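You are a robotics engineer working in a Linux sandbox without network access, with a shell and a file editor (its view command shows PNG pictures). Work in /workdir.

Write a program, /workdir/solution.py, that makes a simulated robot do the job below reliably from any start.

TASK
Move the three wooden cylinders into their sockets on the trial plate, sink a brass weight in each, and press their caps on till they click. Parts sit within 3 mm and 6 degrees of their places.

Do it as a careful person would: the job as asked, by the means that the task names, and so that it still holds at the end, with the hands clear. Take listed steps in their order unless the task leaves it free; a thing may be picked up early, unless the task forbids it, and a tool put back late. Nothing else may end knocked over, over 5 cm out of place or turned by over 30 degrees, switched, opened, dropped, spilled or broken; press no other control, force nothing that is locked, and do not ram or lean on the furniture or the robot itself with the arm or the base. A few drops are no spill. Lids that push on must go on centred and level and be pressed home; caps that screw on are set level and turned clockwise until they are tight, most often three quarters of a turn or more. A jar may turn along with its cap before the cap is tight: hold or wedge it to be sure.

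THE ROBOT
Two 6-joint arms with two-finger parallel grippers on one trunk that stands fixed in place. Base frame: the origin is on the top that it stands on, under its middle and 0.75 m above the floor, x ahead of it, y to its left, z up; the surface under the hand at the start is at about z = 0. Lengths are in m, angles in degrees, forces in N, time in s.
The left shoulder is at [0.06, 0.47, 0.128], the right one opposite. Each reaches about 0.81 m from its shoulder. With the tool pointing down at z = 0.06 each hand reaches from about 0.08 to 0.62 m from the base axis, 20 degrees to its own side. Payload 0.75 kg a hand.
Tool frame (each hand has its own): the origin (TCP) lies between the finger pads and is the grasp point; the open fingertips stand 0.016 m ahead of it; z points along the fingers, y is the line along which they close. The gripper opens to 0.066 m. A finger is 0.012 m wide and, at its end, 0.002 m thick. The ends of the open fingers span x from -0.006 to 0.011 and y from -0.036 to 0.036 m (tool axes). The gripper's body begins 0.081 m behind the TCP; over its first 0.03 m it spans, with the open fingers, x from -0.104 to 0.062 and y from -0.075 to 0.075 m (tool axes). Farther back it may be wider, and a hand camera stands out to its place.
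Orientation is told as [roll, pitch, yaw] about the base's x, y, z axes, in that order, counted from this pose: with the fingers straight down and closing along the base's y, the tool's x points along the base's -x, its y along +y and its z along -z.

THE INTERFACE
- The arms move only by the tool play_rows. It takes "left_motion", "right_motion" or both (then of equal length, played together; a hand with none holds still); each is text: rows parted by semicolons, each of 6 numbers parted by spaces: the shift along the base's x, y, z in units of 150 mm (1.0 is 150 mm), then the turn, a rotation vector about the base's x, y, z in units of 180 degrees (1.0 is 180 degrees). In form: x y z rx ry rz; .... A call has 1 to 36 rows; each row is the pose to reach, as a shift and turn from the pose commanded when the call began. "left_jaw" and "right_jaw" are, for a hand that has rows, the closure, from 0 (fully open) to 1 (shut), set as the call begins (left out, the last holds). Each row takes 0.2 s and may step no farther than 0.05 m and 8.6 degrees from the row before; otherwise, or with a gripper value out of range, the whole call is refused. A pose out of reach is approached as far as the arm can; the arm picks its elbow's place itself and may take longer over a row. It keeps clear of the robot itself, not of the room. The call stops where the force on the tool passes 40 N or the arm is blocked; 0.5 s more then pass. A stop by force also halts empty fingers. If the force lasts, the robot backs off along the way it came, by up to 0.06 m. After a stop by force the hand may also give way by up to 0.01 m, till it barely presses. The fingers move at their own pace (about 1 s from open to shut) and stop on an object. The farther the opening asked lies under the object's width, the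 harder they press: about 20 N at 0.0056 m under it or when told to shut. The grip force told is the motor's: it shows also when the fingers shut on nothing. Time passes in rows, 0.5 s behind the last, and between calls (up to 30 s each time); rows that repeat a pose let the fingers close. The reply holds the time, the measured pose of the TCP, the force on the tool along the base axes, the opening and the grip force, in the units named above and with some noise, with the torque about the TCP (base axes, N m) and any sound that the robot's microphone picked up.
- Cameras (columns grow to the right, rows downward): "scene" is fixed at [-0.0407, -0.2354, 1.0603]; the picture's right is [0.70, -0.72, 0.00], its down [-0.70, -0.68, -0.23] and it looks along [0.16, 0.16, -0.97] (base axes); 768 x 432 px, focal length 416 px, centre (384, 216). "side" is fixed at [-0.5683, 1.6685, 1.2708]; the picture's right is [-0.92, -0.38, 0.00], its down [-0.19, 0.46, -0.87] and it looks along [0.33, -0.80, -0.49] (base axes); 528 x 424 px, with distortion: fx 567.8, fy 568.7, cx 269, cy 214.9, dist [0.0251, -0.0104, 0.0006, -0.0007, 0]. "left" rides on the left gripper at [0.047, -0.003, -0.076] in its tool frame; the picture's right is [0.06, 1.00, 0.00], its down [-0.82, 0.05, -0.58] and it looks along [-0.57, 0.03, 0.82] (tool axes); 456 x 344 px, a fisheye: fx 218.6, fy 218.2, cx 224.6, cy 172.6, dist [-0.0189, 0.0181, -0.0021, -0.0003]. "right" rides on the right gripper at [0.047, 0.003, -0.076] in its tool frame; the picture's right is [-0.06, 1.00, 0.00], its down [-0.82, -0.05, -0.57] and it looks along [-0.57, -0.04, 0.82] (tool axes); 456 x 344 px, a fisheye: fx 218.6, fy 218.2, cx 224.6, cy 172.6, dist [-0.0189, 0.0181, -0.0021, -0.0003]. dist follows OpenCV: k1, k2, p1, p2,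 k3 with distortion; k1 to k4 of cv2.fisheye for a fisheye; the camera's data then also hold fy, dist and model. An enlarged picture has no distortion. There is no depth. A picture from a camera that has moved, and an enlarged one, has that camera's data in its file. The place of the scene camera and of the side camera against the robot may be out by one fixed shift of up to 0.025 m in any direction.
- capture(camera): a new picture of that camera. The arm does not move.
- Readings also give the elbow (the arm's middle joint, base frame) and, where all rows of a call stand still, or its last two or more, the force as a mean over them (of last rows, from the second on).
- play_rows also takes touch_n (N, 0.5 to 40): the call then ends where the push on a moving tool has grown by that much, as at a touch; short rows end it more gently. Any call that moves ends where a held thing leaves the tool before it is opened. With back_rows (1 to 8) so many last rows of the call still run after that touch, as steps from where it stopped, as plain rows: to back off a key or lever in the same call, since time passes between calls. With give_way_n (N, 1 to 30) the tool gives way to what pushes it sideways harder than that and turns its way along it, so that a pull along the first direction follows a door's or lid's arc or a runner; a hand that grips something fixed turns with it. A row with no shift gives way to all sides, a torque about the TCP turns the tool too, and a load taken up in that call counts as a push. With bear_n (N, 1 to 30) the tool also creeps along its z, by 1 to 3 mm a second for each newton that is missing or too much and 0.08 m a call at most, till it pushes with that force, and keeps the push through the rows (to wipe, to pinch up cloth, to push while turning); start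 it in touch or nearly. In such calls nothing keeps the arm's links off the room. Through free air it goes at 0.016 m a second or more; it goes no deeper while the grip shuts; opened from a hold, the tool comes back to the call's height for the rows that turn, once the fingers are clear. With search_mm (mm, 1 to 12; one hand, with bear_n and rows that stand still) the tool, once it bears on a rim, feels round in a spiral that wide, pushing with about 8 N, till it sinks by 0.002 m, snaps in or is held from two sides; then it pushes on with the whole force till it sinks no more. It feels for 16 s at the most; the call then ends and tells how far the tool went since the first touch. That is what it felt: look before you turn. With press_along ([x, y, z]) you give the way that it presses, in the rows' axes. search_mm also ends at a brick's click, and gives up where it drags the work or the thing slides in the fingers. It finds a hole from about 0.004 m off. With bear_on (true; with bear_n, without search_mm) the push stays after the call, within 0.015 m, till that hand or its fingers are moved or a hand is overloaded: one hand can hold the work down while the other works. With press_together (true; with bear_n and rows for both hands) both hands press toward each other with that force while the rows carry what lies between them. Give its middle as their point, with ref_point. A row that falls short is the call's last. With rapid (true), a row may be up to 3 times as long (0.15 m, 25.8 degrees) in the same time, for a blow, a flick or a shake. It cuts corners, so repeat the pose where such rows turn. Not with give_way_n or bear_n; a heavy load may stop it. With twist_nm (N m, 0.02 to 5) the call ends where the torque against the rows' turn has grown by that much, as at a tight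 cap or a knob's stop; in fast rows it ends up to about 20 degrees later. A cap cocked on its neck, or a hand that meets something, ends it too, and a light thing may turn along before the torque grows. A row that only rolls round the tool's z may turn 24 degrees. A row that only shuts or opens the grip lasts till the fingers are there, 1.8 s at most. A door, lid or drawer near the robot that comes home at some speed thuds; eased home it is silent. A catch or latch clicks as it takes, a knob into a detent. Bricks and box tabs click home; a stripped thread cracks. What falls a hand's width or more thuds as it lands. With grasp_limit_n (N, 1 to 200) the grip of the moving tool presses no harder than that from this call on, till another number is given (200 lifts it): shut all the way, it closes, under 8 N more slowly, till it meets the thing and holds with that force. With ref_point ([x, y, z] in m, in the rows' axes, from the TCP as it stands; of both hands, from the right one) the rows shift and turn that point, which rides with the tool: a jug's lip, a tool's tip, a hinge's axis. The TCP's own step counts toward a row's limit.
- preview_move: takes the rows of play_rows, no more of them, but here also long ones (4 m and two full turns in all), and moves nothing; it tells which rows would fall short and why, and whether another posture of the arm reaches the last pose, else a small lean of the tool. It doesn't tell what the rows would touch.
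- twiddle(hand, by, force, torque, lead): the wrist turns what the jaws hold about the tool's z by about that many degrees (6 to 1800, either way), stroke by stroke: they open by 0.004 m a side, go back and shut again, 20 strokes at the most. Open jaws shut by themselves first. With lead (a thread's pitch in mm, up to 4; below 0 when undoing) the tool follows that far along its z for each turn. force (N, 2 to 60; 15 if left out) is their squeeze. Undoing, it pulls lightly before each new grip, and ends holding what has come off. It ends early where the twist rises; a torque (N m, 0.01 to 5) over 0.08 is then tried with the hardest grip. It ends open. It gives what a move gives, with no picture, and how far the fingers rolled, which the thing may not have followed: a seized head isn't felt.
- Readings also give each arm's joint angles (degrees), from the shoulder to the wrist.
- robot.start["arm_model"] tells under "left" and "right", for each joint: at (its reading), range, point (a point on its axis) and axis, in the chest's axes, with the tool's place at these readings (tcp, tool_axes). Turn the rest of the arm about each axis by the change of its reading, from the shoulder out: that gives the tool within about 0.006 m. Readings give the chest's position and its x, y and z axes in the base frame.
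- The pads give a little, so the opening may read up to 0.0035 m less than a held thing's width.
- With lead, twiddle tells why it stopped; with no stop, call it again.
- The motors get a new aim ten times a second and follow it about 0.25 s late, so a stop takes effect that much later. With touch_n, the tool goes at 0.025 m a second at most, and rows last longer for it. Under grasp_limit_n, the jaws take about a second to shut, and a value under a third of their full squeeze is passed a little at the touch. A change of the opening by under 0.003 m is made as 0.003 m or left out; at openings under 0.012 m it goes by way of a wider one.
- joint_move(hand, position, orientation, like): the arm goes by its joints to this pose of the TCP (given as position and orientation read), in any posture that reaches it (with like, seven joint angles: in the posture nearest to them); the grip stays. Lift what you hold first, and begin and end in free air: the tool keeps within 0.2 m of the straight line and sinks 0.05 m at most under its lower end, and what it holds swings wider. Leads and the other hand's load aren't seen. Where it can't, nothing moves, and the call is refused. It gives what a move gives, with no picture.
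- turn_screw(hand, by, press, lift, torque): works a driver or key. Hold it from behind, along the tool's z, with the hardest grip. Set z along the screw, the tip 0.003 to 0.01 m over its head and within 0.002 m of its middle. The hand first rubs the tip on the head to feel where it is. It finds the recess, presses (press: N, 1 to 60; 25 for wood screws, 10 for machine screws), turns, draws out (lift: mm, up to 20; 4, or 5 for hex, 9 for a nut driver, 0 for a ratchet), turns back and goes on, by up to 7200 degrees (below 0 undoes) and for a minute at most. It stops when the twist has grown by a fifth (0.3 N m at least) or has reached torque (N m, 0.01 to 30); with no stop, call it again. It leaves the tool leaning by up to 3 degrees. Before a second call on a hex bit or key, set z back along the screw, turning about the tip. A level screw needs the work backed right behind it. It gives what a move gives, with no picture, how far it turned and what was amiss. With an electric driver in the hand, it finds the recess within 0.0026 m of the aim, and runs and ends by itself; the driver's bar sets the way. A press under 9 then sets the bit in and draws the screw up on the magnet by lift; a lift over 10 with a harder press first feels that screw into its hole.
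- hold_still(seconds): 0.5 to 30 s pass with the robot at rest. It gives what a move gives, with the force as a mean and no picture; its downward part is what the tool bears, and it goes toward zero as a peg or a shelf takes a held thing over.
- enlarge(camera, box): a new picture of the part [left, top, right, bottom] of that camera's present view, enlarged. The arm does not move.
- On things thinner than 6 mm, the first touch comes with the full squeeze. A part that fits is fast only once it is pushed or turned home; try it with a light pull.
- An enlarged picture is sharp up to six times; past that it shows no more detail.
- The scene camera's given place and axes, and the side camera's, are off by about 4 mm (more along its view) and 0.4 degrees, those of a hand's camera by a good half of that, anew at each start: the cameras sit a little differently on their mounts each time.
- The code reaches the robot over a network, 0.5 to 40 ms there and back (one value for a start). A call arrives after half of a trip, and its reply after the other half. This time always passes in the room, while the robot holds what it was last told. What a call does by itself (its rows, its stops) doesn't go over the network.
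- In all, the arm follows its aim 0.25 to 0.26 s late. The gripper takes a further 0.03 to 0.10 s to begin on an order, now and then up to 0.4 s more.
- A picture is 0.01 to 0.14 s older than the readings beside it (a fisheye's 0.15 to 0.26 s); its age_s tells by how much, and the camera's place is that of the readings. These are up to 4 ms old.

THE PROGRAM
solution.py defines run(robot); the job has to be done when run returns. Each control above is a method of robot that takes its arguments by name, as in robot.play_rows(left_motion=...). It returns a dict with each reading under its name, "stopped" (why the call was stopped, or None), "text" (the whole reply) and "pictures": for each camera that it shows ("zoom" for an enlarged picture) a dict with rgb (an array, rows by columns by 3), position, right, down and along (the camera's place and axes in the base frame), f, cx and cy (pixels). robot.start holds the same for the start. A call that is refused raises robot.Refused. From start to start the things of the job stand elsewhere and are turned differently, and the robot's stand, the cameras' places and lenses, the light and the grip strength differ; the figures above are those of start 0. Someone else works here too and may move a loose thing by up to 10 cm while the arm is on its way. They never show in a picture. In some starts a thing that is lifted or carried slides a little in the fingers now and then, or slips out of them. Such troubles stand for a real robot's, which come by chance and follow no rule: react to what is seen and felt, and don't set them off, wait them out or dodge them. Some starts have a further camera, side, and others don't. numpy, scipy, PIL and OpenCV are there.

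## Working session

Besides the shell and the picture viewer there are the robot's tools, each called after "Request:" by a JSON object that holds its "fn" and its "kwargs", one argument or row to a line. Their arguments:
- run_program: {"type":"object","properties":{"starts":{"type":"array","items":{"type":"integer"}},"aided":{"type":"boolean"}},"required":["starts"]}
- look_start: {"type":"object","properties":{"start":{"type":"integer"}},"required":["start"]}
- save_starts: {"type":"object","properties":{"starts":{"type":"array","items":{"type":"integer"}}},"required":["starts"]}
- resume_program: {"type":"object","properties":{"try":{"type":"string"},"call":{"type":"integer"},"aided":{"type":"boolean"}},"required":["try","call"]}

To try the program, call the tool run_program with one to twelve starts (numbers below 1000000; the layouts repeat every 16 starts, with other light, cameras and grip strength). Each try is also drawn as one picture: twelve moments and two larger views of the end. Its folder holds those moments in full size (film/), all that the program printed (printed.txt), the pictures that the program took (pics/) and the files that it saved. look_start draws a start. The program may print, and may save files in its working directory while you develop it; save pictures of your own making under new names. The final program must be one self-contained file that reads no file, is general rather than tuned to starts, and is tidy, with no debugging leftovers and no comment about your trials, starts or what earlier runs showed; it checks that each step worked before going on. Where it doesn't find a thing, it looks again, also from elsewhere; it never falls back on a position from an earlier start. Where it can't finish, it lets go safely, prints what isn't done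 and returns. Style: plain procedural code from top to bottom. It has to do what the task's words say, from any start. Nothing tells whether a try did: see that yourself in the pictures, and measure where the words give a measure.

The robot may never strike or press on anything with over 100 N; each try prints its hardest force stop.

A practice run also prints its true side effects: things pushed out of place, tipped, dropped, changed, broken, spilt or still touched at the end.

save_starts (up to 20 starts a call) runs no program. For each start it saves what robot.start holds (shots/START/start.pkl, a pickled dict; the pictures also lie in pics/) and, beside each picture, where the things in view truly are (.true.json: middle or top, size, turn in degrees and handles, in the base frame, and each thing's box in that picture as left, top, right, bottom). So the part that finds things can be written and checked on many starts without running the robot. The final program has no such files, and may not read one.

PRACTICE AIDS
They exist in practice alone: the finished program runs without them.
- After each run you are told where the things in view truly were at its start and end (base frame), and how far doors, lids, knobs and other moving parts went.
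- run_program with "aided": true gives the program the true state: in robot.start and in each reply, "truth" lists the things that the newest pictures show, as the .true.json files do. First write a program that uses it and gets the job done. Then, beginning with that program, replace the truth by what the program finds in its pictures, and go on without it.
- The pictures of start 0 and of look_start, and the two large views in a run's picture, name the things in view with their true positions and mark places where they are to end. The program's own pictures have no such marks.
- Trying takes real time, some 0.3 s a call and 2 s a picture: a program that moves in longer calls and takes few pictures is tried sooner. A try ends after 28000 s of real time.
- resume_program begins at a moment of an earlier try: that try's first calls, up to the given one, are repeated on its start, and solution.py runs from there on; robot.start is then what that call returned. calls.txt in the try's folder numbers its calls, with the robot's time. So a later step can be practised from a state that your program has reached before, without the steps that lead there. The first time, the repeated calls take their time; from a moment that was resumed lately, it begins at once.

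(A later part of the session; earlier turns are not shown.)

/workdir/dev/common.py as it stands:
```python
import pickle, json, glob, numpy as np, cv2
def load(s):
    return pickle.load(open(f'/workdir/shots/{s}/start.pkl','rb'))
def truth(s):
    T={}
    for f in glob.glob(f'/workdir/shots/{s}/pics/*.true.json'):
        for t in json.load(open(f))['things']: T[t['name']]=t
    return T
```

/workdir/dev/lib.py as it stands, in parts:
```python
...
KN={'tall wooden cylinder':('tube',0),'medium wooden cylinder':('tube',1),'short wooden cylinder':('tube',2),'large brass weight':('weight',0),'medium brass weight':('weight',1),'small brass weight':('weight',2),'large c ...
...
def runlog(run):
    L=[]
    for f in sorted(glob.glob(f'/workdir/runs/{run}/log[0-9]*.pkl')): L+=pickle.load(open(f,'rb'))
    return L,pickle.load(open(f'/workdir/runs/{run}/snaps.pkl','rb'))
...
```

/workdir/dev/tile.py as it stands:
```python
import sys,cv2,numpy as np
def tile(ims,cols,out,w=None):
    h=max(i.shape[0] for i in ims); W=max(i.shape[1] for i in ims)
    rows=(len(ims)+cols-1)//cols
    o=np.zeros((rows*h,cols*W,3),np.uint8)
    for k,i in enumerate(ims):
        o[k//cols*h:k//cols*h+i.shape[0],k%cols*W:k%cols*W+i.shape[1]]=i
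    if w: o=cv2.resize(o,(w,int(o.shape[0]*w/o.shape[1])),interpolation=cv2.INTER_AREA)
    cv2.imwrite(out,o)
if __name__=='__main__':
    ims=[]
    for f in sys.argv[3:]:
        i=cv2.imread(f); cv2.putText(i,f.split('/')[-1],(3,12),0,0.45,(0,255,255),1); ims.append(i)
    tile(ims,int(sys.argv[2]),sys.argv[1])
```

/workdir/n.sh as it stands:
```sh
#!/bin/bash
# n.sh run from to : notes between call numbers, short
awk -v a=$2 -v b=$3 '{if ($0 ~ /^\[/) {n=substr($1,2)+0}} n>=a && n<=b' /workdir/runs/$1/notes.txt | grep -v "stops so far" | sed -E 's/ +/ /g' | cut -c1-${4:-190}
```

```bash
cd /workdir && cat src/70_looking.py src/80_job.py dev/wrap.py
```

```text
# ---------------------------------------------------------------- looking and mapping

PARKED = np.array([0.0, 0.22, 0.32, 0.0, 0.0])
LANDMARK = spread(2, 0.05, 0.02, 0.5)
IN_FINGERS = spread(3, 3, 2, 2)


def name_of(kind, size):
    return f"{SIZES[size]} {'cylinder' if kind == 'tube' else kind}"


def surround(place, radius, low, high):
    """Points round an upright cylinder."""
    return np.vstack([place + radius * circle(12) + z * UP for z in (low, high)])


def travel(job, arm, goal, opening=None):
    """Take the tool to a true pose on a way that is clear of everything."""
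    held = arm["held"]
    obstacles = make_obstacles(job, arm["hand"], [part for part in job["parts"] if part is not held])
    if sum(part["kind"] == "tube" for part in job["parts"]) < 3:
        obstacles["floor"] = max(HEIGHT["tube"]) + AMPLE
    load = load_balls(held, arm["grip"]) if held else ()
    tools, room = plan_path(arm["hand"], true_tool(arm), goal, arm["opening"], load, obstacles)
    note(f"travel {arm['hand']} to {goal[:3, 3].round(3)} room {room * 1e3:.0f}")  #DEV
    if room < 0:
        raise RuntimeError("there is no clear way for the arm")
    reply = follow(arm, inverse(arm["hand"], tools), BRISK)
    if reply["stopped"]:
        raise RuntimeError(f"the {arm['hand']} arm was stopped: {reply['stopped']}")


def park(job, arm):
    goal = stance_tool(arm["hand"], PARKED)
    if np.linalg.norm(gap(true_tool(arm), goal)[:3]) > AMPLE:
        travel(job, arm, goal)


def withdraw(arm):
    """Park an arm before anything is known: up, back along itself, and round."""
    start = tool_stance(arm["hand"], true_tool(arm))
    risen = np.array([start[0], start[1] - 0.04, max(start[2], 0.25), *start[3:]])
    drawn = np.array([0.9 * start[0], 0.26, 0.31, *(0.7 * start[3:])])
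    stances = np.vstack([np.linspace(a, b, 8) for a, b in ((start, risen), (risen, drawn), (drawn, PARKED))])
    follow(arm, inverse(arm["hand"], stance_tool(arm["hand"], stances)), BRISK)


def look(job, arm, detail=None, map_doubt=0.5):
    """Fit what the hand's camera shows, with an enlarged view of the points detail.

    This corrects the arm's offsets and the grip; the plate and each part get their fitted copy as "seen".
    Gives the views and the camera's pose.
    """
    tool, held = true_tool(arm), arm["held"]
    camera, slopes = tool @ arm["mount"], joint_slopes(arm, arm["mount"])
    doubt = slopes @ arm["doubt"] @ slopes.T + spread(map_doubt, 0.5, 0.1, 0.1)
    views = [take_view(job["robot"], arm["hand"])]
    if detail is not None:
        views.append(take_zoom(job["robot"], views[0], camera, detail))
    things = []
    for thing in (job["plate"], *job["parts"]):
        thing["seen"] = dict(thing, shown=0, support=0.0, seen=None)
        if thing is held:
            thing["seen"].update(pose=tool @ arm["grip"], in_hand=True)
        outline = surround(thing["seen"]["pose"][:3, 3], thing.get("radius", 0.1) + 0.02, 0, thing.get("height", 0))
        if pixels(views[0], camera, outline)[1].any():
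            things.append(thing["seen"])
    freedom = {"camera": doubt, **{n: IN_FINGERS if thing.get("in_hand") else LANDMARK for n, thing in enumerate(things)}}
    standing = [n for n, thing in enumerate(things) if not thing.get("in_hand")]
    things.append(make_fingers(tool, arm["opening"]))
    reach = min(2 * np.sqrt(np.trace(doubt[3:, 3:]) + np.trace(doubt[:3, :3]) / 0.3 ** 2), 14 * DEG)
    if reach > 2 * DEG and standing:
        aimed = aim(views[0], camera, things, standing, reach)
        for thing in things:
            if thing.get("in_hand"):
                thing["pose"] = aimed @ np.linalg.inv(camera) @ thing["pose"]
        camera = aimed
    camera, doubt = fit(views, camera, things, freedom, (0.05, 0.03, 0.02, 0.012, 0.008))
    if sum(things[n]["support"] * things[n]["shown"] for n in standing) > 15:
        arm["offsets"] = inverse(arm["hand"], camera @ np.linalg.inv(arm["mount"])) - arm["joints"]
        arm["doubt"] = np.linalg.solve(slopes, np.linalg.solve(slopes, doubt).T)
    if held and held["seen"]["support"] > 0.4:
        arm["grip"] = arm["mount"] @ np.linalg.inv(camera) @ held["seen"]["pose"]
    note_look(job, arm, views, camera, things, reach, tool)  #DEV
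    return views, camera


def missing_parts(job):
    return [(kind, size) for kind in RADIUS for size in range(3) if not find_part(job, kind, size)]


def spot_parts(job, view, camera, blockers=()):
    """Add the missing parts that a view shows to the map; an enlarged view tells the size of each."""
    places = table_grid((0.27, 0), 0.42, 0.62, 0.003).reshape(-1, 3)
    plate = job["plate"]["pose"]
    off_plate = (abs((places - plate[:3, 3]) @ plate[:3, :2]) - (PLATE_FRONT, PLATE_HALF)).max(1)
    places = places[(off_plate > 0) & (distance_to(make_obstacles(job, "left", []), places + 0.02 * UP) > -0.01)]
    for kind in RADIUS:
        if all(missing[0] != kind for missing in missing_parts(job)):
            continue
        merits = np.array([standing_merit(view, camera, kind, size, places) for size in range(3)])
        for n in peaks(places, merits.max(0), 0.025, 0.35, 10):
            others = [job["plate"], *(part for part in job["parts"] if not part.get("carried")), *blockers]
            height = HEIGHT[kind][merits[:, n].argmax()]
            ray = unit(places[n] + 0.7 * height * UP - camera[:3, 3])
            if cast(others, camera[:3, 3], ray[None])[2][0] == {"tube": "wood", "weight": "brass", "cap": "lid"}[kind] or any(
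                    np.linalg.norm(part["pose"][:3, 3] - places[n]) < part["radius"] for part in job["parts"]):
                continue
            zoom = take_zoom(job["robot"], view, camera, surround(places[n], 0.045, 0, HEIGHT[kind][0]))
            fits = [fit_standing([zoom], camera, others, kind, size, places[n], 0.03) for size in range(3)]
            part = max((part for part in fits if part), key=lambda part: part["support"], default=None)
            note(f"spot {kind} {places[n, :2].round(3)} {merits[:, n].round(2)} {[f and round(f['support'], 2) for f in fits]}")  #DEV
            if part and part["support"] > 0.55 and not find_part(job, kind, part["size"]):
                job["parts"].append(part)
            if all(missing[0] != kind for missing in missing_parts(job)):
                break


def map_table(job):
    """Find the plate, the leaflet and the parts with the scene camera."""
    robot = job["robot"]
    view, camera = take_view(robot, "scene"), camera_pose(robot.start["pictures"]["scene"])
    plate = spot_plate(view, camera)
    if plate is None:
        raise RuntimeError("the trial plate is not in sight")
    zoom = take_zoom(robot, view, camera, carry(plate["pose"], 1.15 * plate["solids"][0]["corners"]))
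    camera, _ = fit([zoom], camera, [plate], {"camera": spread(0.01, 15, 0.01, 0.01), 0: spread(20, 0.01, 0.01, 5)},
                    (0.012, 0.008, 0.005, 0.003, 0.002), 0.005)
    leaflet = spot_leaflet(view, camera)
    note(f"plate {plate['pose'][:3, 3].round(3)} {plate['support']:.2f} leaflet {None if leaflet is None else leaflet[:3, 3].round(3)}")  #DEV
    if leaflet is None:
        leaflet = plate["pose"] @ pose((0.13, 0, 0))
    job.update(plate=plate, leaflet=leaflet, scene=camera, parts=[])
    spot_parts(job, view, camera)


def get_bearings(job, arm, shift_map):
    """Look at the plate from above, to learn the arm's offsets and how its camera sits toward the fingers."""
    hand = arm["hand"]
    stance = tool_stance(hand, pose(job["plate"]["pose"][:3, 3]))
    travel(job, arm, stance_tool(hand, np.array([stance[0], stance[1] - 0.16, 0.26, 0, 0])))
    views, camera = look(job, arm, map_doubt=15 if shift_map else 5)
    look(job, arm, map_doubt=3)
    fingers = make_fingers(camera @ np.linalg.inv(arm["mount"]), arm["opening"])
    fit(views, camera, [fingers], {0: spread(3, 3, 0.15, 0.15)}, (0.08, 0.05, 0.03, 0.015, 0.01))
    note(f"fingers {fingers['support']:.2f} {fingers['shown']} {(gap(arm['mount'], np.linalg.inv(fingers['pose']) @ camera) * 1e3).round(1)}")  #DEV
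    if fingers["support"] > 0.4:
        arm["mount"] = np.linalg.inv(fingers["pose"]) @ camera
    tool = camera @ np.linalg.inv(arm["mount"])
    if shift_map:
        shift = pose(gap(tool, forward(hand, arm["joints"]))[:3] * [1, 1, 0])
        note(f"shift {shift[:3, 3].round(4)}")  #DEV
        for thing in (job["plate"], *job["parts"]):
            thing["pose"] = shift @ thing["pose"]
        job.update(leaflet=shift @ job["leaflet"], scene=shift @ job["scene"])
        tool = shift @ tool
    arm["offsets"] = inverse(hand, tool) - arm["joints"]
    spot_parts(job, views[0], tool @ arm["mount"], [make_fingers(tool, arm["opening"])])
    if missing_parts(job):
        spot_parts(job, take_view(job["robot"], "scene"), job["scene"])


# ---------------------------------------------------------------- handling the parts

HOVER = 0.004


def pick_up(job, arm, part, tilt):
    hand, kind = arm["hand"], part["kind"]
    grip = grip_of(part, tilt)
    _, twist = best_hold(hand, part, part["pose"][:3, 3], grip, make_obstacles(job, hand, bystanders(job, part, False)))
    set_opening(arm, wide_opening(part))
    travel(job, arm, raised(holding_tool(hand, part["pose"][:3, 3], grip, twist), LIFT[kind]))
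    for height, near in ((GRASP_DEPTH[kind] + 0.018, 3 * MM), (0, 3 * MM), (0, 4 * MM)):
        views, camera = look(job, arm)
        if part["seen"]["support"] < 0.6:
            others = [job["plate"], *bystanders(job, part, False), make_fingers(true_tool(arm), arm["opening"])]
            found = fit_standing(views, camera, others, kind, part["size"], part["pose"][:3, 3], 0.13)
            if not found or found["support"] < 0.6:
                raise RuntimeError("part not seen")
            note(f"  refound {(found['pose'][:3, 3] - part['pose'][:3, 3]).round(3)}")  #DEV
            part["pose"] = found["pose"]
            return pick_up(job, arm, part, tilt)
        part["pose"] = part["seen"]["pose"]
        goal = holding_tool(hand, part["pose"][:3, 3], grip, twist)
        note(f"  pick off {(gap(true_tool(arm), goal) / np.repeat([MM, DEG], 3)).round(1)}")  #DEV
        settle(arm, raised(goal, height), near)
    trim(arm, PAD, part["pose"][:3, 3], 0.7 * MM)
    grip = np.linalg.inv(true_tool(arm)) @ part["seen"]["pose"]
    set_opening(arm, 0)
    note(f"  opening {arm['opening']} for {2 * part['radius']}")  #DEV
    if abs(arm["opening"] - 2 * part["radius"]) > 0.006:
        raise RuntimeError("grasp failed")
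    arm.update(held=part, grip=grip)
    if move(arm, raised(true_tool(arm), LIFT[kind]), CALM)["stopped"]:
        arm.update(held=None)
        return pick_up(job, arm, part, tilt)
    look(job, arm)


def set_down(job, arm, spot):
    hand, part = arm["hand"], arm["held"]
    kind, host = part["kind"], host_of(job, part)
    seated = spot is None
    place, sink = (seat_place(part, host), SINK[kind]) if seated else (spot, 0.0)
    _, twist = best_hold(hand, part, place, arm["grip"], make_obstacles(job, hand, bystanders(job, part, seated)))
    travel(job, arm, raised(holding_tool(hand, place, arm["grip"], twist), LIFT[kind]))
    for attempt in range(12):
        look(job, arm, surround(place + sink * UP, part["radius"] + 0.014, -0.015, 0.035) if attempt and seated else None)
        if seated:
            place = seat_place(part, host["seen"])
        held = true_tool(arm) @ arm["grip"]
        off, lean = held[:3, 3] - place - sink * UP, np.arccos(min(held[2, 2], 1))
        note(f"  place off {(off * 1e3).round(1)} lean {lean / DEG:.1f}")  #DEV
        if np.hypot(*off[:2]) > 3 * MM or not 1 * MM < off[2] < 2 * HOVER or lean > 1.8 * DEG:
            settle(arm, raised(holding_tool(hand, place, arm["grip"], twist), sink + HOVER), 2.5 * MM)
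            trim(arm, arm["grip"][:3, 3], place, 1 * MM)
            continue
        if not seated:
            break
        trim(arm, arm["grip"][:3, 3], place, 0.4 * MM)
        top = true_tool(arm)
        entered = lower(arm, (top @ arm["grip"])[2, 3] - place[2] - sink + 0.004)
        note(f"  lower {entered} {(((true_tool(arm) @ arm['grip'])[:3, 3] - place - sink * UP) * 1e3).round(1)} lead {(lead(arm) / DEG).round(2)}")  #DEV
        if entered:
            break
        move(arm, raised(top, 0.004), GENTLE)
    reply = move(arm, raised(holding_tool(hand, place, arm["grip"], twist), 0 if kind == "weight" else -0.002), GENTLE, True)
    top = true_tool(arm)
    look(job, arm, surround(place + sink * UP, part["radius"] + 0.014, -0.015, 0.035))
    note(f"  seated off {((seat_place(part, host['seen']) if seated else place) - part['seen']['pose'][:3, 3]).round(4) * 1e3}")  #DEV
    if kind == "cap" and seated:
        local = arm["grip"][:3, 3]
        for push in range(4, 33, 4):
            give = -4 * joint_slopes(arm, arm["grip"])[2] / JOINT_STIFFNESS
            reply = step_joints(arm, give + wrist_change(arm, local, place)[0], 2)
            note(f"  push {push}: {((carry(true_tool(arm), local) - place) * 1e3).round(1)} F {reply[hand + '_contact_force']} lead {(lead(arm) / DEG).round(2)}")  #DEV
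            if "click" in reply["text"] or reply["stopped"]:
                break
        look(job, arm, surround(place + sink * UP, part["radius"] + 0.014, -0.015, 0.035))
        move(arm, true_tool(arm), GENTLE, True)
    set_opening(arm, wide_opening(part))
    arm.update(held=None, grip=None)
    part.update(pose=pose(place if not seated else seat_place(part, host)), placed=seated)
    if kind == "weight" and seated:
        part["pose"] = raised(part["pose"], SINK[kind] - BORE_DEPTH)
    move(arm, raised(true_tool(arm), LIFT[kind]), CALM)
    look(job, arm, surround(part["pose"][:3, 3] + part["height"] * UP, 0.04, -0.04, 0.01))


def run(robot):
    job = {"robot": robot, "arms": {hand: make_arm(robot, hand) for hand in HANDS}}
    for arm in job["arms"].values():
        withdraw(arm)
    map_table(job)
    for arm in job["arms"].values():
        get_bearings(job, arm, arm["hand"] == HANDS[0])
        park(job, arm)
    note_map(job)  #DEV
    for kind in RADIUS:
        for size in (2, 1, 0):
            part = find_part(job, kind, size)
            while not part.get("placed"):
                merit, hand, tilt, spot = choose_way(job, part)
                note(f"== {name_of(kind, size)} {hand} tilt {tilt / DEG:.0f} merit {merit * 1e3:.0f} spot {spot}")  #DEV
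                park(job, job["arms"][HANDS[hand == "left"]])
                pick_up(job, job["arms"][hand], part, tilt)
                set_down(job, job["arms"][hand], spot)
    for arm in job["arms"].values():
        park(job, arm)


# ================================================================ development wrapper
import pickle, time, traceback, types, copy
LOG, NOTES, SNAPS, CLOCK = [], [], [], [0.0]
KN={'tall wooden cylinder':('tube',0),'medium wooden cylinder':('tube',1),'short wooden cylinder':('tube',2),'large brass weight':('weight',0),'medium brass weight':('weight',1),'small brass weight':('weight',2),'large cylinder cap':('cap',0),'medium cylinder cap':('cap',1),'small cylinder cap':('cap',2)}
np.set_printoptions(suppress=True, linewidth=200, legacy='1.25')
TRUTH = {}

def note(text):
    NOTES.append(f"[{len(LOG) - 1} {CLOCK[0]:.0f}s] {text}")

def note_look(job, arm, views, camera, things, reach, tool):
    g = gap(tool, true_tool(arm))
    text = f"   look {reach / DEG:.0f} d {(g[:3] * 1e3).round(1)} {(g[3:] / DEG).round(1)} " + " ".join(
        f"{t['kind'][0]}{t.get('size', '')}:{t['support']:.2f}/{t['shown']}" for t in things if t.get('shown', 0) > 0)
    if arm["held"]:
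        p, G = arm["held"], arm["grip"]
        text += f" grip {(carry(G, (p['height'] - GRASP_DEPTH[p['kind']]) * UP) * 1e3).round(1)} {(np.arcsin(G[:2, 2]) / DEG).round(1)}"
    note(text)
    SNAPS.append(("fitted", len(LOG) - len(views), len(views), camera, [dict(t, seen=None) for t in things]))

def note_map(job):
    note("map " + " ".join(f"{p['kind'][0]}{p['size']}{((p['pose'][:2, 3] - (TRUTH[p['kind'], p['size']]['centre'][:2] if (p['kind'], p['size']) in TRUTH else 0)) * 1e3).round()}" for p in job["parts"]) + f" missing {missing_parts(job)}")

def _log(name, k, r):
    r2 = dict(r)
    r2["pictures"] = {c: dict(p, rgb=cv2.imencode(".png", p["rgb"])[1]) for c, p in r.get("pictures", {}).items()}
    LOG.append((name, k, r2))
    CLOCK[0] = r.get("time", CLOCK[0])
    for t in r.get("truth", []):
        TRUTH[KN.get(t["name"], t["name"])] = t
    if r.get("stopped"):
        note(f"STOPPED {r['stopped']}")
    extra = [l for l in r["text"].split("\n") if not l.startswith(("time", "left", "right", "chest", "taken", "stopped", "stops so far", "hardest press"))]
    if extra and name not in ("capture", "enlarge"):
        note("TEXT " + " | ".join(extra)[:300])

def _snap(f):
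    def g(job, *a, **k):
        SNAPS.append((f.__name__, len(LOG), copy.deepcopy((job, a, k), {id(job["robot"]): None})))
        return f(job, *a, **k)
    return g

for _n in ("look", "spot_parts", "travel", "choose_way"):
    globals()[_n] = _snap(globals()[_n])

_play = play
def play(arm, commands, *a, **k):
    r = _play(arm, commands, *a, **k)
    SNAPS.append(("play", len(LOG) - 1, arm["hand"], inverse(arm["hand"], np.array(commands)), arm["joints"], arm["sense"], arm["sag"], arm["offsets"], arm["held"] and (arm["held"]["kind"], arm["held"]["size"])))
    return r

_run = run
def run(robot):
    def method(name):
        def f(**k):
            r = getattr(robot, name)(**k)
            _log(name, k, r)
            return r
        return f
    proxy = types.SimpleNamespace(start=robot.start, Refused=robot.Refused, **{n: method(n) for n in ("play_rows", "capture", "enlarge", "hold_still", "preview_move", "joint_move")})
    _log("start", {}, robot.start)
    t0, c0 = time.time(), time.process_time()
    try:
        _run(proxy)
    except Exception:
        note(traceback.format_exc())
        print(traceback.format_exc()[-300:])
    note(f"END real {time.time() - t0:.0f} cpu {time.process_time() - c0:.0f}")
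    print(NOTES[-1])
    open("notes.txt", "w").write("\n".join(NOTES) + "\n")
    pickle.dump(SNAPS, open("snaps.pkl", "wb"))
    for i in range(0, len(LOG), 100):
        pickle.dump(LOG[i:i + 100], open(f"log{i // 100:02d}.pkl", "wb"))
```

```bash
cd /workdir && cat dev/lib.py dev/show.py dev/relook.py dev/t5.py dev/dimfit.py; ls runs; ls runs/011_start3; du -sh runs
```

```text
import glob,pickle,json,time,sys
for _f in sorted(glob.glob('/workdir/src/*.py')): exec(compile(open(_f).read(),_f,'exec'))
np.set_printoptions(precision=2,suppress=True,linewidth=200)
from common import load,truth
from tile import tile
KN={'tall wooden cylinder':('tube',0),'medium wooden cylinder':('tube',1),'short wooden cylinder':('tube',2),'large brass weight':('weight',0),'medium brass weight':('weight',1),'small brass weight':('weight',2),'large cylinder cap':('cap',0),'medium cylinder cap':('cap',1),'small cylinder cap':('cap',2)}
def true_parts(s):
    T=truth(s); return [make_part(*KN[n],pose([*T[n]['centre'][:2],0])) for n in KN]
def draw(view,camera,things,scale=1,spacing=0.016,reach=0.01):
    o=np.clip(view['image'][:,:,::-1]*150,0,255).astype('u1'); o=cv2.resize(o,None,fx=scale,fy=scale,interpolation=cv2.INTER_CUBIC)
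    e=expected_edges(things,range(len(things)),camera[:3,3],spacing); off,q,g=find_edges([view],camera,e,reach)
    uv,ins=pixels(view,camera,e['point'])
    for u,a,b,c in zip(uv[ins],off[ins],q[ins],g[ins]):
        cv2.circle(o,tuple((((u+.5)*scale-.5)*16).astype(int).tolist()),14,(0,255,0) if b>.3 and abs(a)<1.5*c else (255,255,0) if b>.3 else (255,0,255),-1,cv2.LINE_AA,4)
    return o
def note(t): print(t)
def note_look(job,arm,views,camera,things,reach,tool):
    global LAST; LAST=(views,camera,things)
    g=gap(tool,true_tool(arm)); print(f"   look {reach/DEG:.0f} d {(g[:3]*1e3).round(1)} {(g[3:]/DEG).round(1)} "+" ".join(f"{t['kind'][0]}{t.get('size','')}:{t['support']:.2f}/{t['shown']}" for t in things if t.get('shown',0)>0))
def note_map(job): pass
import types
def runlog(run):
    L=[]
    for f in sorted(glob.glob(f'/workdir/runs/{run}/log[0-9]*.pkl')): L+=pickle.load(open(f,'rb'))
    return L,pickle.load(open(f'/workdir/runs/{run}/snaps.pkl','rb'))
def dec(r):
    return dict(r,pictures={c:dict(p,rgb=cv2.imdecode(p['rgb'],1)) for c,p in r['pictures'].items()})
def pic(L,i): return list(dec(L[i][2])['pictures'].values())[0]
def fake(L,i):
    st=[i]
    def m(name):
        def f(**k):
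            assert L[st[0]][0]==name,(L[st[0]][0],name); st[0]+=1; return dec(L[st[0]-1][2])
        return f
    return types.SimpleNamespace(start=dec(L[0][2]),Refused=KeyError,**{n:m(n) for n in ('play_rows','capture','enlarge','hold_still')})
def fitted(L,S,i):
    s=[s for s in S if s[0]=='fitted' and s[1]<=i<s[1]+s[2]][-1]
    p=pic(L,s[1]);g=grey_of(p)
    return [make_view(pic(L,s[1]+k),g) for k in range(s[2])],s[3],s[4]
# show.py run cols idx[r] ...   (r = raw)
from lib import *
L,S=runlog(sys.argv[1]);ims=[]
for a in sys.argv[3:]:
    i=int(a.rstrip('r'))
    if a.endswith('r'): o=pic(L,i)['rgb'][:,:,::-1].copy(); o=cv2.resize(o,None,fx=1.4,fy=1.4,interpolation=cv2.INTER_CUBIC)
    else:
        v,c,t=fitted(L,S,i);o=draw(v[L[i][0]=='enlarge'],c,t,1.4)
    cv2.putText(o,a,(5,20),0,.7,(0,255,255),2);ims.append(o)
tile(ims,int(sys.argv[2]),'/workdir/tmp/o.png',min(1400,640*int(sys.argv[2])))
# relook.py run idx... : rerun look() offline
from lib import *
import lib
L,S=runlog(sys.argv[1]);ims=[]
for i in map(int,sys.argv[2:]):
    job,a,k=[s for s in S if s[0]=='look' and s[1]<=i][-1][2];job['robot']=fake(L,[s for s in S if s[0]=='look' and s[1]<=i][-1][1])
    look(job,*a,**k);v,c,t=lib.LAST
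    ims+=[draw(x,c,t,1.4) for x in v]
tile(ims,2,'/workdir/tmp/o.png')
from lib import *
J=pickle.load(open('/workdir/tmp/layouts.pkl','rb'))
for s in map(int,sys.argv[1:]):
    job=J[s];cur={h:stance_tool(h,PARKED) for h in HANDS};o=f'{s}: ';t0=time.time()
    def go(h,goal,op,load=(),held=None):
        global o
        tools,room=plan_path(h,cur[h],goal,op,load,make_obstacles(job,h,[p for p in job['parts'] if p is not held]));cur[h]=goal
        if room<0.012: o+=f'!{room*1e3:.0f}'
    for kind in RADIUS:
        for size in (2,1,0):
            p=find_part(job,kind,size)
            for k in range(3):
                m,h,t,spot=choose_way(job,p);o+=f' {kind[0]}{size}{h[0]}{t/DEG:.0f}:{m*1e3:.0f}'+('' if spot is None else '>%d,%d'%tuple(spot[:2]*100))
                oh=HANDS[h=='left']
                if not np.allclose(cur[oh],stance_tool(oh,PARKED)): go(oh,stance_tool(oh,PARKED),.05)
                g=grip_of(p,t);tw=best_hold(h,p,p['pose'][:3,3],g,make_obstacles(job,h,bystanders(job,p,False)))[1]
                go(h,raised(holding_tool(h,p['pose'][:3,3],g,tw),LIFT[kind]),wide_opening(p))
                pl=seat_place(p,host_of(job,p)) if spot is None else spot
                tw=best_hold(h,p,pl,g,make_obstacles(job,h,bystanders(job,p,spot is None)))[1]
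                go(h,raised(holding_tool(h,pl,g,tw),LIFT[kind]),2*p['radius'],load_balls(p,g),p)
                p['pose']=pose(pl-UP*(0.023 if kind=='weight' and spot is None else 0));p['placed']=spot is None
                if p['placed']:break
    print(o,f'| {time.time()-t0:.0f}s',flush=True)
from lib import *
def dimfit(shots,reach=0.003,spacing=0.002,show=True):
    """shots: list of (views,camera,things,camcov,thingcov list, shared id). linear solve for dimension changes"""
    rows=[];prior={}
    for si,(views,cam,things,ccov,tcov,sid) in enumerate(shots):
        eye=cam[:3,3];e=expected_edges(things,[i for i,t in enumerate(things) if t['kind']!='fingers'],eye,spacing);off,q,g=find_edges(views,cam,e,reach)
        for i in np.nonzero((q>0.5)&(g<1/400))[0]:
            t=things[e['owner'][i]];P=e['point'][i];n=e['normal'][i];d=np.linalg.norm(P-eye);J={}
            l=(P-t['pose'][:3,3])@t['pose'][:3,:3];nl=n@t['pose'][:3,:3]
            for k,v in enumerate(np.r_[n,np.cross(P-eye,n)]): J[('c',si,k)]=-v;prior[('c',si,k)]=ccov[k,k]
            for k,v in enumerate(np.r_[n,np.cross(P-t['pose'][:3,3],n)]): J[('t',sid,e['owner'][i],k)]=v;prior[('t',sid,e['owner'][i],k)]=tcov[e['owner'][i]][k,k]
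            f=e['face'][i]
            if f=='plate':
                if abs(abs(l[1])-PLATE_HALF)<1e-6: J['half%+d'%np.sign(l[1])]=nl[1]*np.sign(l[1])
                else: J['front' if l[0]>0 else 'back']=nl[0]
                if l[2]>1e-6: J['ptop']=nl[2]
            elif t['kind']=='plate':
                s=SOCKET_COLOURS.index(f);l[1]-=(1-s)*SOCKET_PITCH;r=np.hypot(*l[:2])
                J['ringr%d_%.1f'%(s,(r-RADIUS['tube'][s])/MM)]=nl[:2]@l[:2]/r
                if s!=1:J['pitch%d'%s]=nl[1]*(1-s)
                if abs(l[2]-SOCKET_TOP)<1e-4:J['stop']=nl[2]
                if abs(l[2]-PLATE_TOP)<1e-4:J['ptop']=nl[2]
            else:
                r=np.hypot(*l[:2]);lv=[z for s in t['solids'] for z in(s['low'],s['high']) if abs(z-l[2])<6e-5]
                nm='bore' if e['beyond'][i]=='bore' else 'R%+.1f'%((r-t['radius'])/MM)
                J[f"{t['kind']}{t['size']}_{nm}"]=nl[:2]@l[:2]/r
                if lv: J[f"{t['kind']}_z"+('%.1f'%abs(l[2]/MM) if l[2]<0.01 else 'H-%.1f'%abs((t['height']-l[2])/MM))]=nl[2]
            rows.append((J,off[i]*d,np.hypot(0.4*g[i]*d,0.03*MM)))
    keys=list({k for J,_,_ in rows for k in J});ix={k:i for i,k in enumerate(keys)}
    import scipy.sparse as sp
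    A=sp.lil_matrix((len(rows),len(keys)))
    for i,(J,_,_) in enumerate(rows):
        for k,v in J.items():A[i,ix[k]]=v
    A=A.tocsr();b=np.array([r[1] for r in rows]);sg=np.array([r[2] for r in rows]);x=np.zeros(len(keys))
    for wd in (20,10,6,4,3,2,2,2):
        w=1/sg**2/(1+((b-A@x)/sg/wd)**2)**2;N=(A.T@sp.diags(w)@A).toarray()+np.diag([1/prior.get(k,(2*MM)**2) for k in keys]);x=np.linalg.solve(N,A.T@(w*b))
    sd=np.sqrt(np.diag(np.linalg.inv(N)))
    print(len(b),np.median(abs(b-A@x))/MM,'; '.join(f'{k} {x[ix[k]]/MM:+.2f}({sd[ix[k]]/MM:.2f})' for k in sorted(k for k in keys if isinstance(k,str))))
if __name__=='__main__':
    shots=[]
    for s,pl,d in ((5,(0.317,-0.072),{'scene':[-12.07,8.12,0.66,-3.41,3.3,-0.9],'side':[-10.34,14.83,3.74,0,0,2.68]}),(2,(0.2675,0.0306),{'scene':[19.46,31.84,-0.3,-13.41,9.09,-1.79],'side':[6.09,13.27,4.1,1.56,3.68,-1.55]})):
        L=pickle.load(open(f'../runs/005_start{s}/log.pkl','rb'));th=true_parts(s)+[make_plate(pose([*pl,0]))]
        for c in('scene','side'):
            g=grey_of(load(s)['pictures'][c]);ps=[r['pictures']['zoom'] for n,k,r in L if n=='enlarge' and k['camera']==c];vs=[make_view(p,g) for p in ps]
            cam=nudge(camera_pose(ps[0]),np.array(d[c])*1e-3)
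            fr={'camera':spread(10,10,1,1)}
            if c=='scene':fr[9]=spread(5,.01,.01,1)
            cam,_=fit(vs,cam,th,fr,[.01,.006,.004,.002,.002],0.003);print(gap(camera_pose(ps[0]),cam)*1e3,th[9]['pose'][:2]*1e3,np.array([t['support'] for t in th]))
            shots.append((vs,cam,th,spread(10,10,1,1),[spread(.3,.02,.01,1)]*9+[spread(3,.01,.001,1)],s))
    dimfit(shots)
002_start5
003_start5
004_start5
005_start2
005_start5
006_start9
007_start12
007_start15
007_start6
008_start12
008_start6
008_start7
009_start6
009_start7
010_start21
010_start6
010_start7
011_start12
011_start15
011_start3
011_start5
011_start6
011_start7
calls.txt
film
film.png
log00.pkl
log01.pkl
log02.pkl
log03.pkl
log04.pkl
log05.pkl
log06.pkl
notes.txt
pics
printed.txt
snaps.pkl
solution.py
809M	runs
```

```bash
cd /workdir && ./n.sh 011_start3 377 440 170
```

```text
[377 333s] look 2 d [-0.5 -1. -1.5] [-0.3 -0.1 0. ] p:0.96/124 t0:0.69/139 t1:0.88/65 t2:1.00/6 w1:0.33/6 w0:1.00/8 c0:1.00/22
[377 333s] == small cap right tilt 10 merit 29 spot None
[377 333s] travel left to [0.28 0.47 0.32] room 61
[380 339s] travel right to [ 0.196 -0.347 0.075] room 29
[382 342s] look 8 d [ 2.9 -3.3 9.7] [-0.2 -0. -0.3] p:0.75/119 t0:1.00/15 t1:0.79/24 t2:0.68/69 w2:0.00/3 c2:1.00/81 c0:1.00/53 c1:0.57/8
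[382 342s] pick off [ -0.1 5.2 -62.4 0.3 -0.7 -0.1]
[384 344s] look 1 d [-1.9 -0.5 -1.6] [-0. 0.2 0.5] p:0.73/118 t0:0.92/12 t1:0.86/14 t2:0.91/34 c2:0.96/104 c0:0.94/34 c1:0.86/8
[384 344s] pick off [ 3.1 0.6 -31.5 -0. -0.5 -1. ]
[386 346s] look 1 d [-1.8 1.4 -0.8] [ 0.1 0.2 -0. ] p:0.66/123 t0:1.00/8 t1:0.78/9 t2:0.92/24 c2:0.84/143 c0:1.00/15 c1:0.57/8
[386 346s] pick off [ 2.2 -0.3 1.8 -0.3 -0.4 0.2]
[392 351s] opening 0.0357 for 0.037
[394 352s] look 2 d [ 1. -1.4 -1.3] [-0.1 -0.2 -0. ] p:0.70/115 t0:0.86/14 t1:0.85/20 t2:0.66/68 c2:0.77/146 c0:1.00/47 c1:0.57/8 grip [ 0.6 -0.2 4.7] [-12.6 -0.6]
[394 352s] travel right to [ 0.321 -0.117 0.187] room 24
[396 355s] look 6 d [-1. 6.4 -5.3] [-0.6 1.2 0.5] p:0.75/153 t1:0.65/52 t2:0.71/90 w1:0.50/4 w2:0.25/8 c2:0.73/149 grip [ 0.9 -0.1 4.3] [-13.3 -0.9]
[396 355s] place off [-3.7 12.8 16.8] lean 2.8
[411 368s] look 2 d [ 0.1 3.5 -2.6] [ 0.1 -0.2 0.1] p:0.86/135 t1:0.95/39 t2:0.45/60 c2:0.19/134 grip [ 0.9 -0.1 4.3] [-13.3 -0.9]
[411 368s] place off [ 2.6 5.1 -5.6] lean 1.9
[422 377s] look 1 d [0.1 1.7 0.4] [-0.1 -0.2 0. ] p:0.90/135 t1:0.76/55 t2:0.34/79 w1:0.00/3 c2:0.24/98 grip [ 0.9 -0.1 4.3] [-13.3 -0.9]
[422 377s] place off [-0.9 3.2 -1.3] lean 0.0
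[428 381s] look 1 d [ 0.3 0. -0.3] [-0. -0.2 -0. ] p:0.89/155 t1:0.63/51 t2:0.36/67 c2:0.48/127 grip [-8.1 -2.3 9.2] [-33.5 -2.1]
[428 381s] place off [ 4.9 -0.5 2.9] lean 19.9
[433 385s] look 3 d [-0.9 0.5 1.5] [0.9 0.4 0.3] p:0.81/141 t0:1.00/8 t1:0.69/52 t2:0.70/61 w1:0.00/4 c2:0.92/154 grip [-5. 0.2 3.3] [-41.1 1.4]
[433 385s] place off [-7.3 -6.2 7.2] lean 7.6
```

```bash
cd /workdir/dev && python show.py 011_start3 3 396r 411r 422r 428r 433r 377r && cat > tr.py <<'E'
# tr.py run from to [names] : truth changes over calls
from lib import *
L,S=runlog(sys.argv[1]);last={}
for i,(n,k,r) in enumerate(L):
    for t in r.get('truth',[]):
        if t['name'] in KN:
            key=KN[t['name']];c=np.array(t['centre']);tl=t.get('tilt',0)
            if key in last and int(sys.argv[2])<=i<=int(sys.argv[3]) and (np.linalg.norm(c-last[key][0])>0.0005 or abs(tl-last[key][1])>0.5): print(i,n,key,c*1e3,tl)
            last[key]=(c,tl)
E
python tr.py 011_start3 390 440; python - <<'E'
import sys; sys.path.insert(0,'/workdir/dev')
from lib import *
L,S=runlog('011_start3')
print(L[411][2]['truth'][:3])
for i in range(396,423):
    n,k,r=L[i]
    if n=='play_rows': print(i,len(k['right_motion'].split(';')),r['right_position'],r['right_orientation'],r['right_contact_force'])
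E
```

```text
393 play_rows ('cap', 2) [ 191. -347.   68.] 1
395 play_rows ('cap', 2) [ 309. -102.  158.] 2
397 play_rows ('tube', 2) [ 316. -118.   69.] 3
397 play_rows ('weight', 2) [ 316. -122.  116.] 4
397 play_rows ('cap', 2) [ 310. -109.  158.] 3
398 play_rows ('tube', 2) [ 316. -118.   69.] 4
398 play_rows ('weight', 2) [ 317. -122.  116.] 4
398 play_rows ('cap', 2) [ 313. -108.  157.] 2
399 play_rows ('tube', 2) [ 316. -119.   69.] 5
399 play_rows ('weight', 2) [ 318. -124.  116.] 6
399 play_rows ('cap', 2) [ 314. -111.  156.] 4
400 play_rows ('tube', 2) [ 317. -121.   69.] 7
400 play_rows ('weight', 2) [ 320. -127.  116.] 8
400 play_rows ('cap', 2) [ 318. -114.  155.] 7
401 play_rows ('tube', 2) [ 316. -121.   69.] 7
401 play_rows ('weight', 2) [ 318. -128.  116.] 8
401 play_rows ('cap', 2) [ 317. -115.  155.] 10
402 play_rows ('tube', 2) [ 314. -121.   69.] 7
402 play_rows ('weight', 2) [ 314. -128.  116.] 8
402 play_rows ('cap', 2) [ 314. -114.  154.] 23
403 play_rows ('tube', 2) [ 313. -121.   69.] 7
403 play_rows ('weight', 2) [ 312. -128.  116.] 8
403 play_rows ('cap', 2) [ 313. -114.  153.] 25
404 play_rows ('tube', 2) [ 312. -120.   69.] 6
404 play_rows ('weight', 2) [ 309. -125.  116.] 7
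404 play_rows ('cap', 2) [ 313. -112.  151.] 26
405 play_rows ('cap', 2) [ 313. -112.  149.] 29
406 play_rows ('tube', 2) [ 312. -119.   69.] 6
406 play_rows ('weight', 2) [ 309. -124.  116.] 6
406 play_rows ('cap', 2) [ 314. -112.  148.] 33
407 play_rows ('tube', 2) [ 311. -117.   69.] 5
407 play_rows ('weight', 2) [ 308. -119.  116.] 5
407 play_rows ('cap', 2) [ 313. -112.  141.] 35
408 play_rows ('weight', 2) [ 308. -119.  116.] 4
408 play_rows ('cap', 2) [ 314. -112.  141.] 34
409 play_rows ('tube', 2) [ 312. -117.   69.] 4
409 play_rows ('weight', 2) [ 309. -118.  116.] 4
409 play_rows ('cap', 2) [ 315. -111.  140.] 34
412 play_rows ('tube', 2) [ 310. -120.   70.] 8
412 play_rows ('weight', 2) [ 306. -123.  117.] 7
412 play_rows ('cap', 2) [ 310. -117.  141.] 31
413 play_rows ('tube', 2) [ 310. -120.   70.] 9
413 play_rows ('weight', 2) [ 305. -125.  117.] 8
413 play_rows ('cap', 2) [ 309. -119.  141.] 30
414 play_rows ('cap', 2) [ 309. -118.  141.] 30
415 play_rows ('tube', 2) [ 311. -121.   70.] 8
415 play_rows ('weight', 2) [ 307. -126.  117.] 9
415 play_rows ('cap', 2) [ 310. -119.  144.] 29
416 play_rows ('tube', 2) [ 311. -120.   70.] 8
416 play_rows ('weight', 2) [ 307. -125.  117.] 8
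416 play_rows ('cap', 2) [ 311. -118.  145.] 29
417 play_rows ('weight', 2) [ 308. -125.  117.] 8
417 play_rows ('cap', 2) [ 311. -117.  145.] 29
418 play_rows ('tube', 2) [ 312. -119.   69.] 6
418 play_rows ('weight', 2) [ 308. -123.  117.] 7
418 play_rows ('cap', 2) [ 311. -115.  145.] 28
419 play_rows ('weight', 2) [ 309. -123.  117.] 6
419 play_rows ('cap', 2) [ 312. -115.  145.] 28
420 play_rows ('cap', 2) [ 311. -115.  145.] 28
423 play_rows ('tube', 2) [ 311. -121.   70.] 8
423 play_rows ('weight', 2) [ 307. -126.  117.] 8
423 play_rows ('cap', 2) [ 311. -120.  145.] 29
424 play_rows ('cap', 2) [ 312. -120.  147.] 29
425 play_rows ('tube', 2) [ 311. -120.   70.] 7
425 play_rows ('weight', 2) [ 308. -125.  117.] 8
425 play_rows ('cap', 2) [ 313. -120.  151.] 28
426 play_rows ('tube', 2) [ 312. -119.   70.] 7
426 play_rows ('weight', 2) [ 308. -124.  117.] 7
426 play_rows ('cap', 2) [ 313. -119.  151.] 28
429 play_rows ('tube', 2) [ 311. -118.   69.] 6
429 play_rows ('weight', 2) [ 307. -121.  117.] 7
429 play_rows ('cap', 2) [ 301. -125.  155.] 8
430 play_rows ('weight', 2) [ 307. -122.  117.] 7
430 play_rows ('cap', 2) [ 301. -125.  151.] 8
431 play_rows ('cap', 2) [ 301. -125.  150.] 9
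434 play_rows ('tube', 2) [ 314. -115.   69.] 2
434 play_rows ('weight', 2) [ 311. -116.  116.] 4
434 play_rows ('cap', 2) [ 305. -121.  148.] 1
436 play_rows ('weight', 2) [ 312. -116.  116.] 4
436 play_rows ('cap', 2) [ 306. -121.  148.] 1
437 play_rows ('cap', 2) [ 307. -122.  148.] 2
438 play_rows ('cap', 2) [ 308. -121.  149.] 2
439 play_rows ('cap', 2) [ 307. -122.  148.] 2
440 play_rows ('tube', 2) [ 313. -115.   69.] 2
440 play_rows ('weight', 2) [ 311. -116.  116.] 4
440 play_rows ('cap', 2) [ 305. -121.  148.] 1
[{'name': 'tall wooden cylinder', 'centre': [0.314, 0.076, 0.098], 'size': [0.052, 0.052, 0.18], 'yaw': -117.0, 'tilt': 0, 'foot_top_z': [0.008, 0.188]}, {'name': 'large brass weight', 'centre': [0.315, 0.075, 0.176], 'size': [0.03, 0.03, 0.051], 'yaw': 5.0, 'tilt': 0, 'foot_top_z': [0.15, 0.201]}, {'name': 'medium wooden cylinder', 'centre': [0.315, -0.02, 0.083], 'size': [0.044, 0.044, 0.15], 'yaw': 30.0, 'tilt': 0, 'foot_top_z': [0.008, 0.158]}]
397 4 [0.3174, -0.114, 0.1584] [-5.7, -14.8, 56.3] [3.6, 6.6, 9.7]
398 5 [0.3194, -0.114, 0.1569] [-5.6, -15.0, 56.4] [-0.3, 2.8, 19.6]
399 5 [0.3207, -0.1167, 0.1564] [-6.0, -14.5, 56.4] [-2.9, -0.9, 21.1]
400 5 [0.3244, -0.1204, 0.1557] [-5.8, -14.2, 55.6] [0.4, 2.5, 27.9]
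401 1 [0.323, -0.1217, 0.1548] [-5.1, -13.6, 54.9] [1.3, 0.3, 25.2]
402 1 [0.3196, -0.1224, 0.1527] [-4.2, -12.9, 54.4] [3.2, 3.4, 23.5]
403 1 [0.3188, -0.1226, 0.1515] [-4.0, -12.6, 54.3] [0.4, -2.3, 21.9]
404 1 [0.318, -0.121, 0.1493] [-3.4, -12.6, 54.0] [3.1, 1.7, 21.4]
405 1 [0.3181, -0.1215, 0.1476] [-3.5, -12.4, 54.1] [3.4, 2.7, 20.7]
406 1 [0.3183, -0.1212, 0.1461] [-3.6, -12.3, 54.1] [2.0, 2.0, 19.0]
407 1 [0.3178, -0.1214, 0.1394] [-3.4, -11.8, 54.0] [4.7, 5.2, 14.2]
408 1 [0.3181, -0.1211, 0.1391] [-3.5, -11.9, 54.1] [1.2, -1.3, 11.6]
409 1 [0.3188, -0.1201, 0.1388] [-3.6, -12.1, 54.1] [0.9, 1.6, 12.0]
412 3 [0.3153, -0.1258, 0.139] [-4.9, -11.3, 55.2] [6.4, 7.8, 11.5]
413 4 [0.3144, -0.1272, 0.1395] [-5.7, -10.9, 56.0] [3.4, 4.9, 6.3]
414 4 [0.3139, -0.1269, 0.1397] [-5.4, -10.9, 55.9] [1.8, 2.0, -1.5]
415 4 [0.3151, -0.1278, 0.1426] [-5.6, -11.3, 56.1] [3.3, 6.4, 0.0]
416 1 [0.3161, -0.1264, 0.143] [-5.7, -11.8, 56.2] [3.6, 4.2, 1.3]
417 1 [0.3158, -0.126, 0.1429] [-5.5, -11.9, 56.1] [-0.1, 3.1, 0.8]
418 1 [0.3156, -0.1237, 0.1431] [-5.0, -12.4, 56.0] [1.3, 3.7, 0.8]
419 1 [0.3165, -0.1237, 0.1432] [-5.3, -12.6, 56.1] [5.5, 6.6, 2.0]
420 1 [0.3163, -0.124, 0.1431] [-5.3, -12.5, 56.1] [2.0, 4.2, 0.2]
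```

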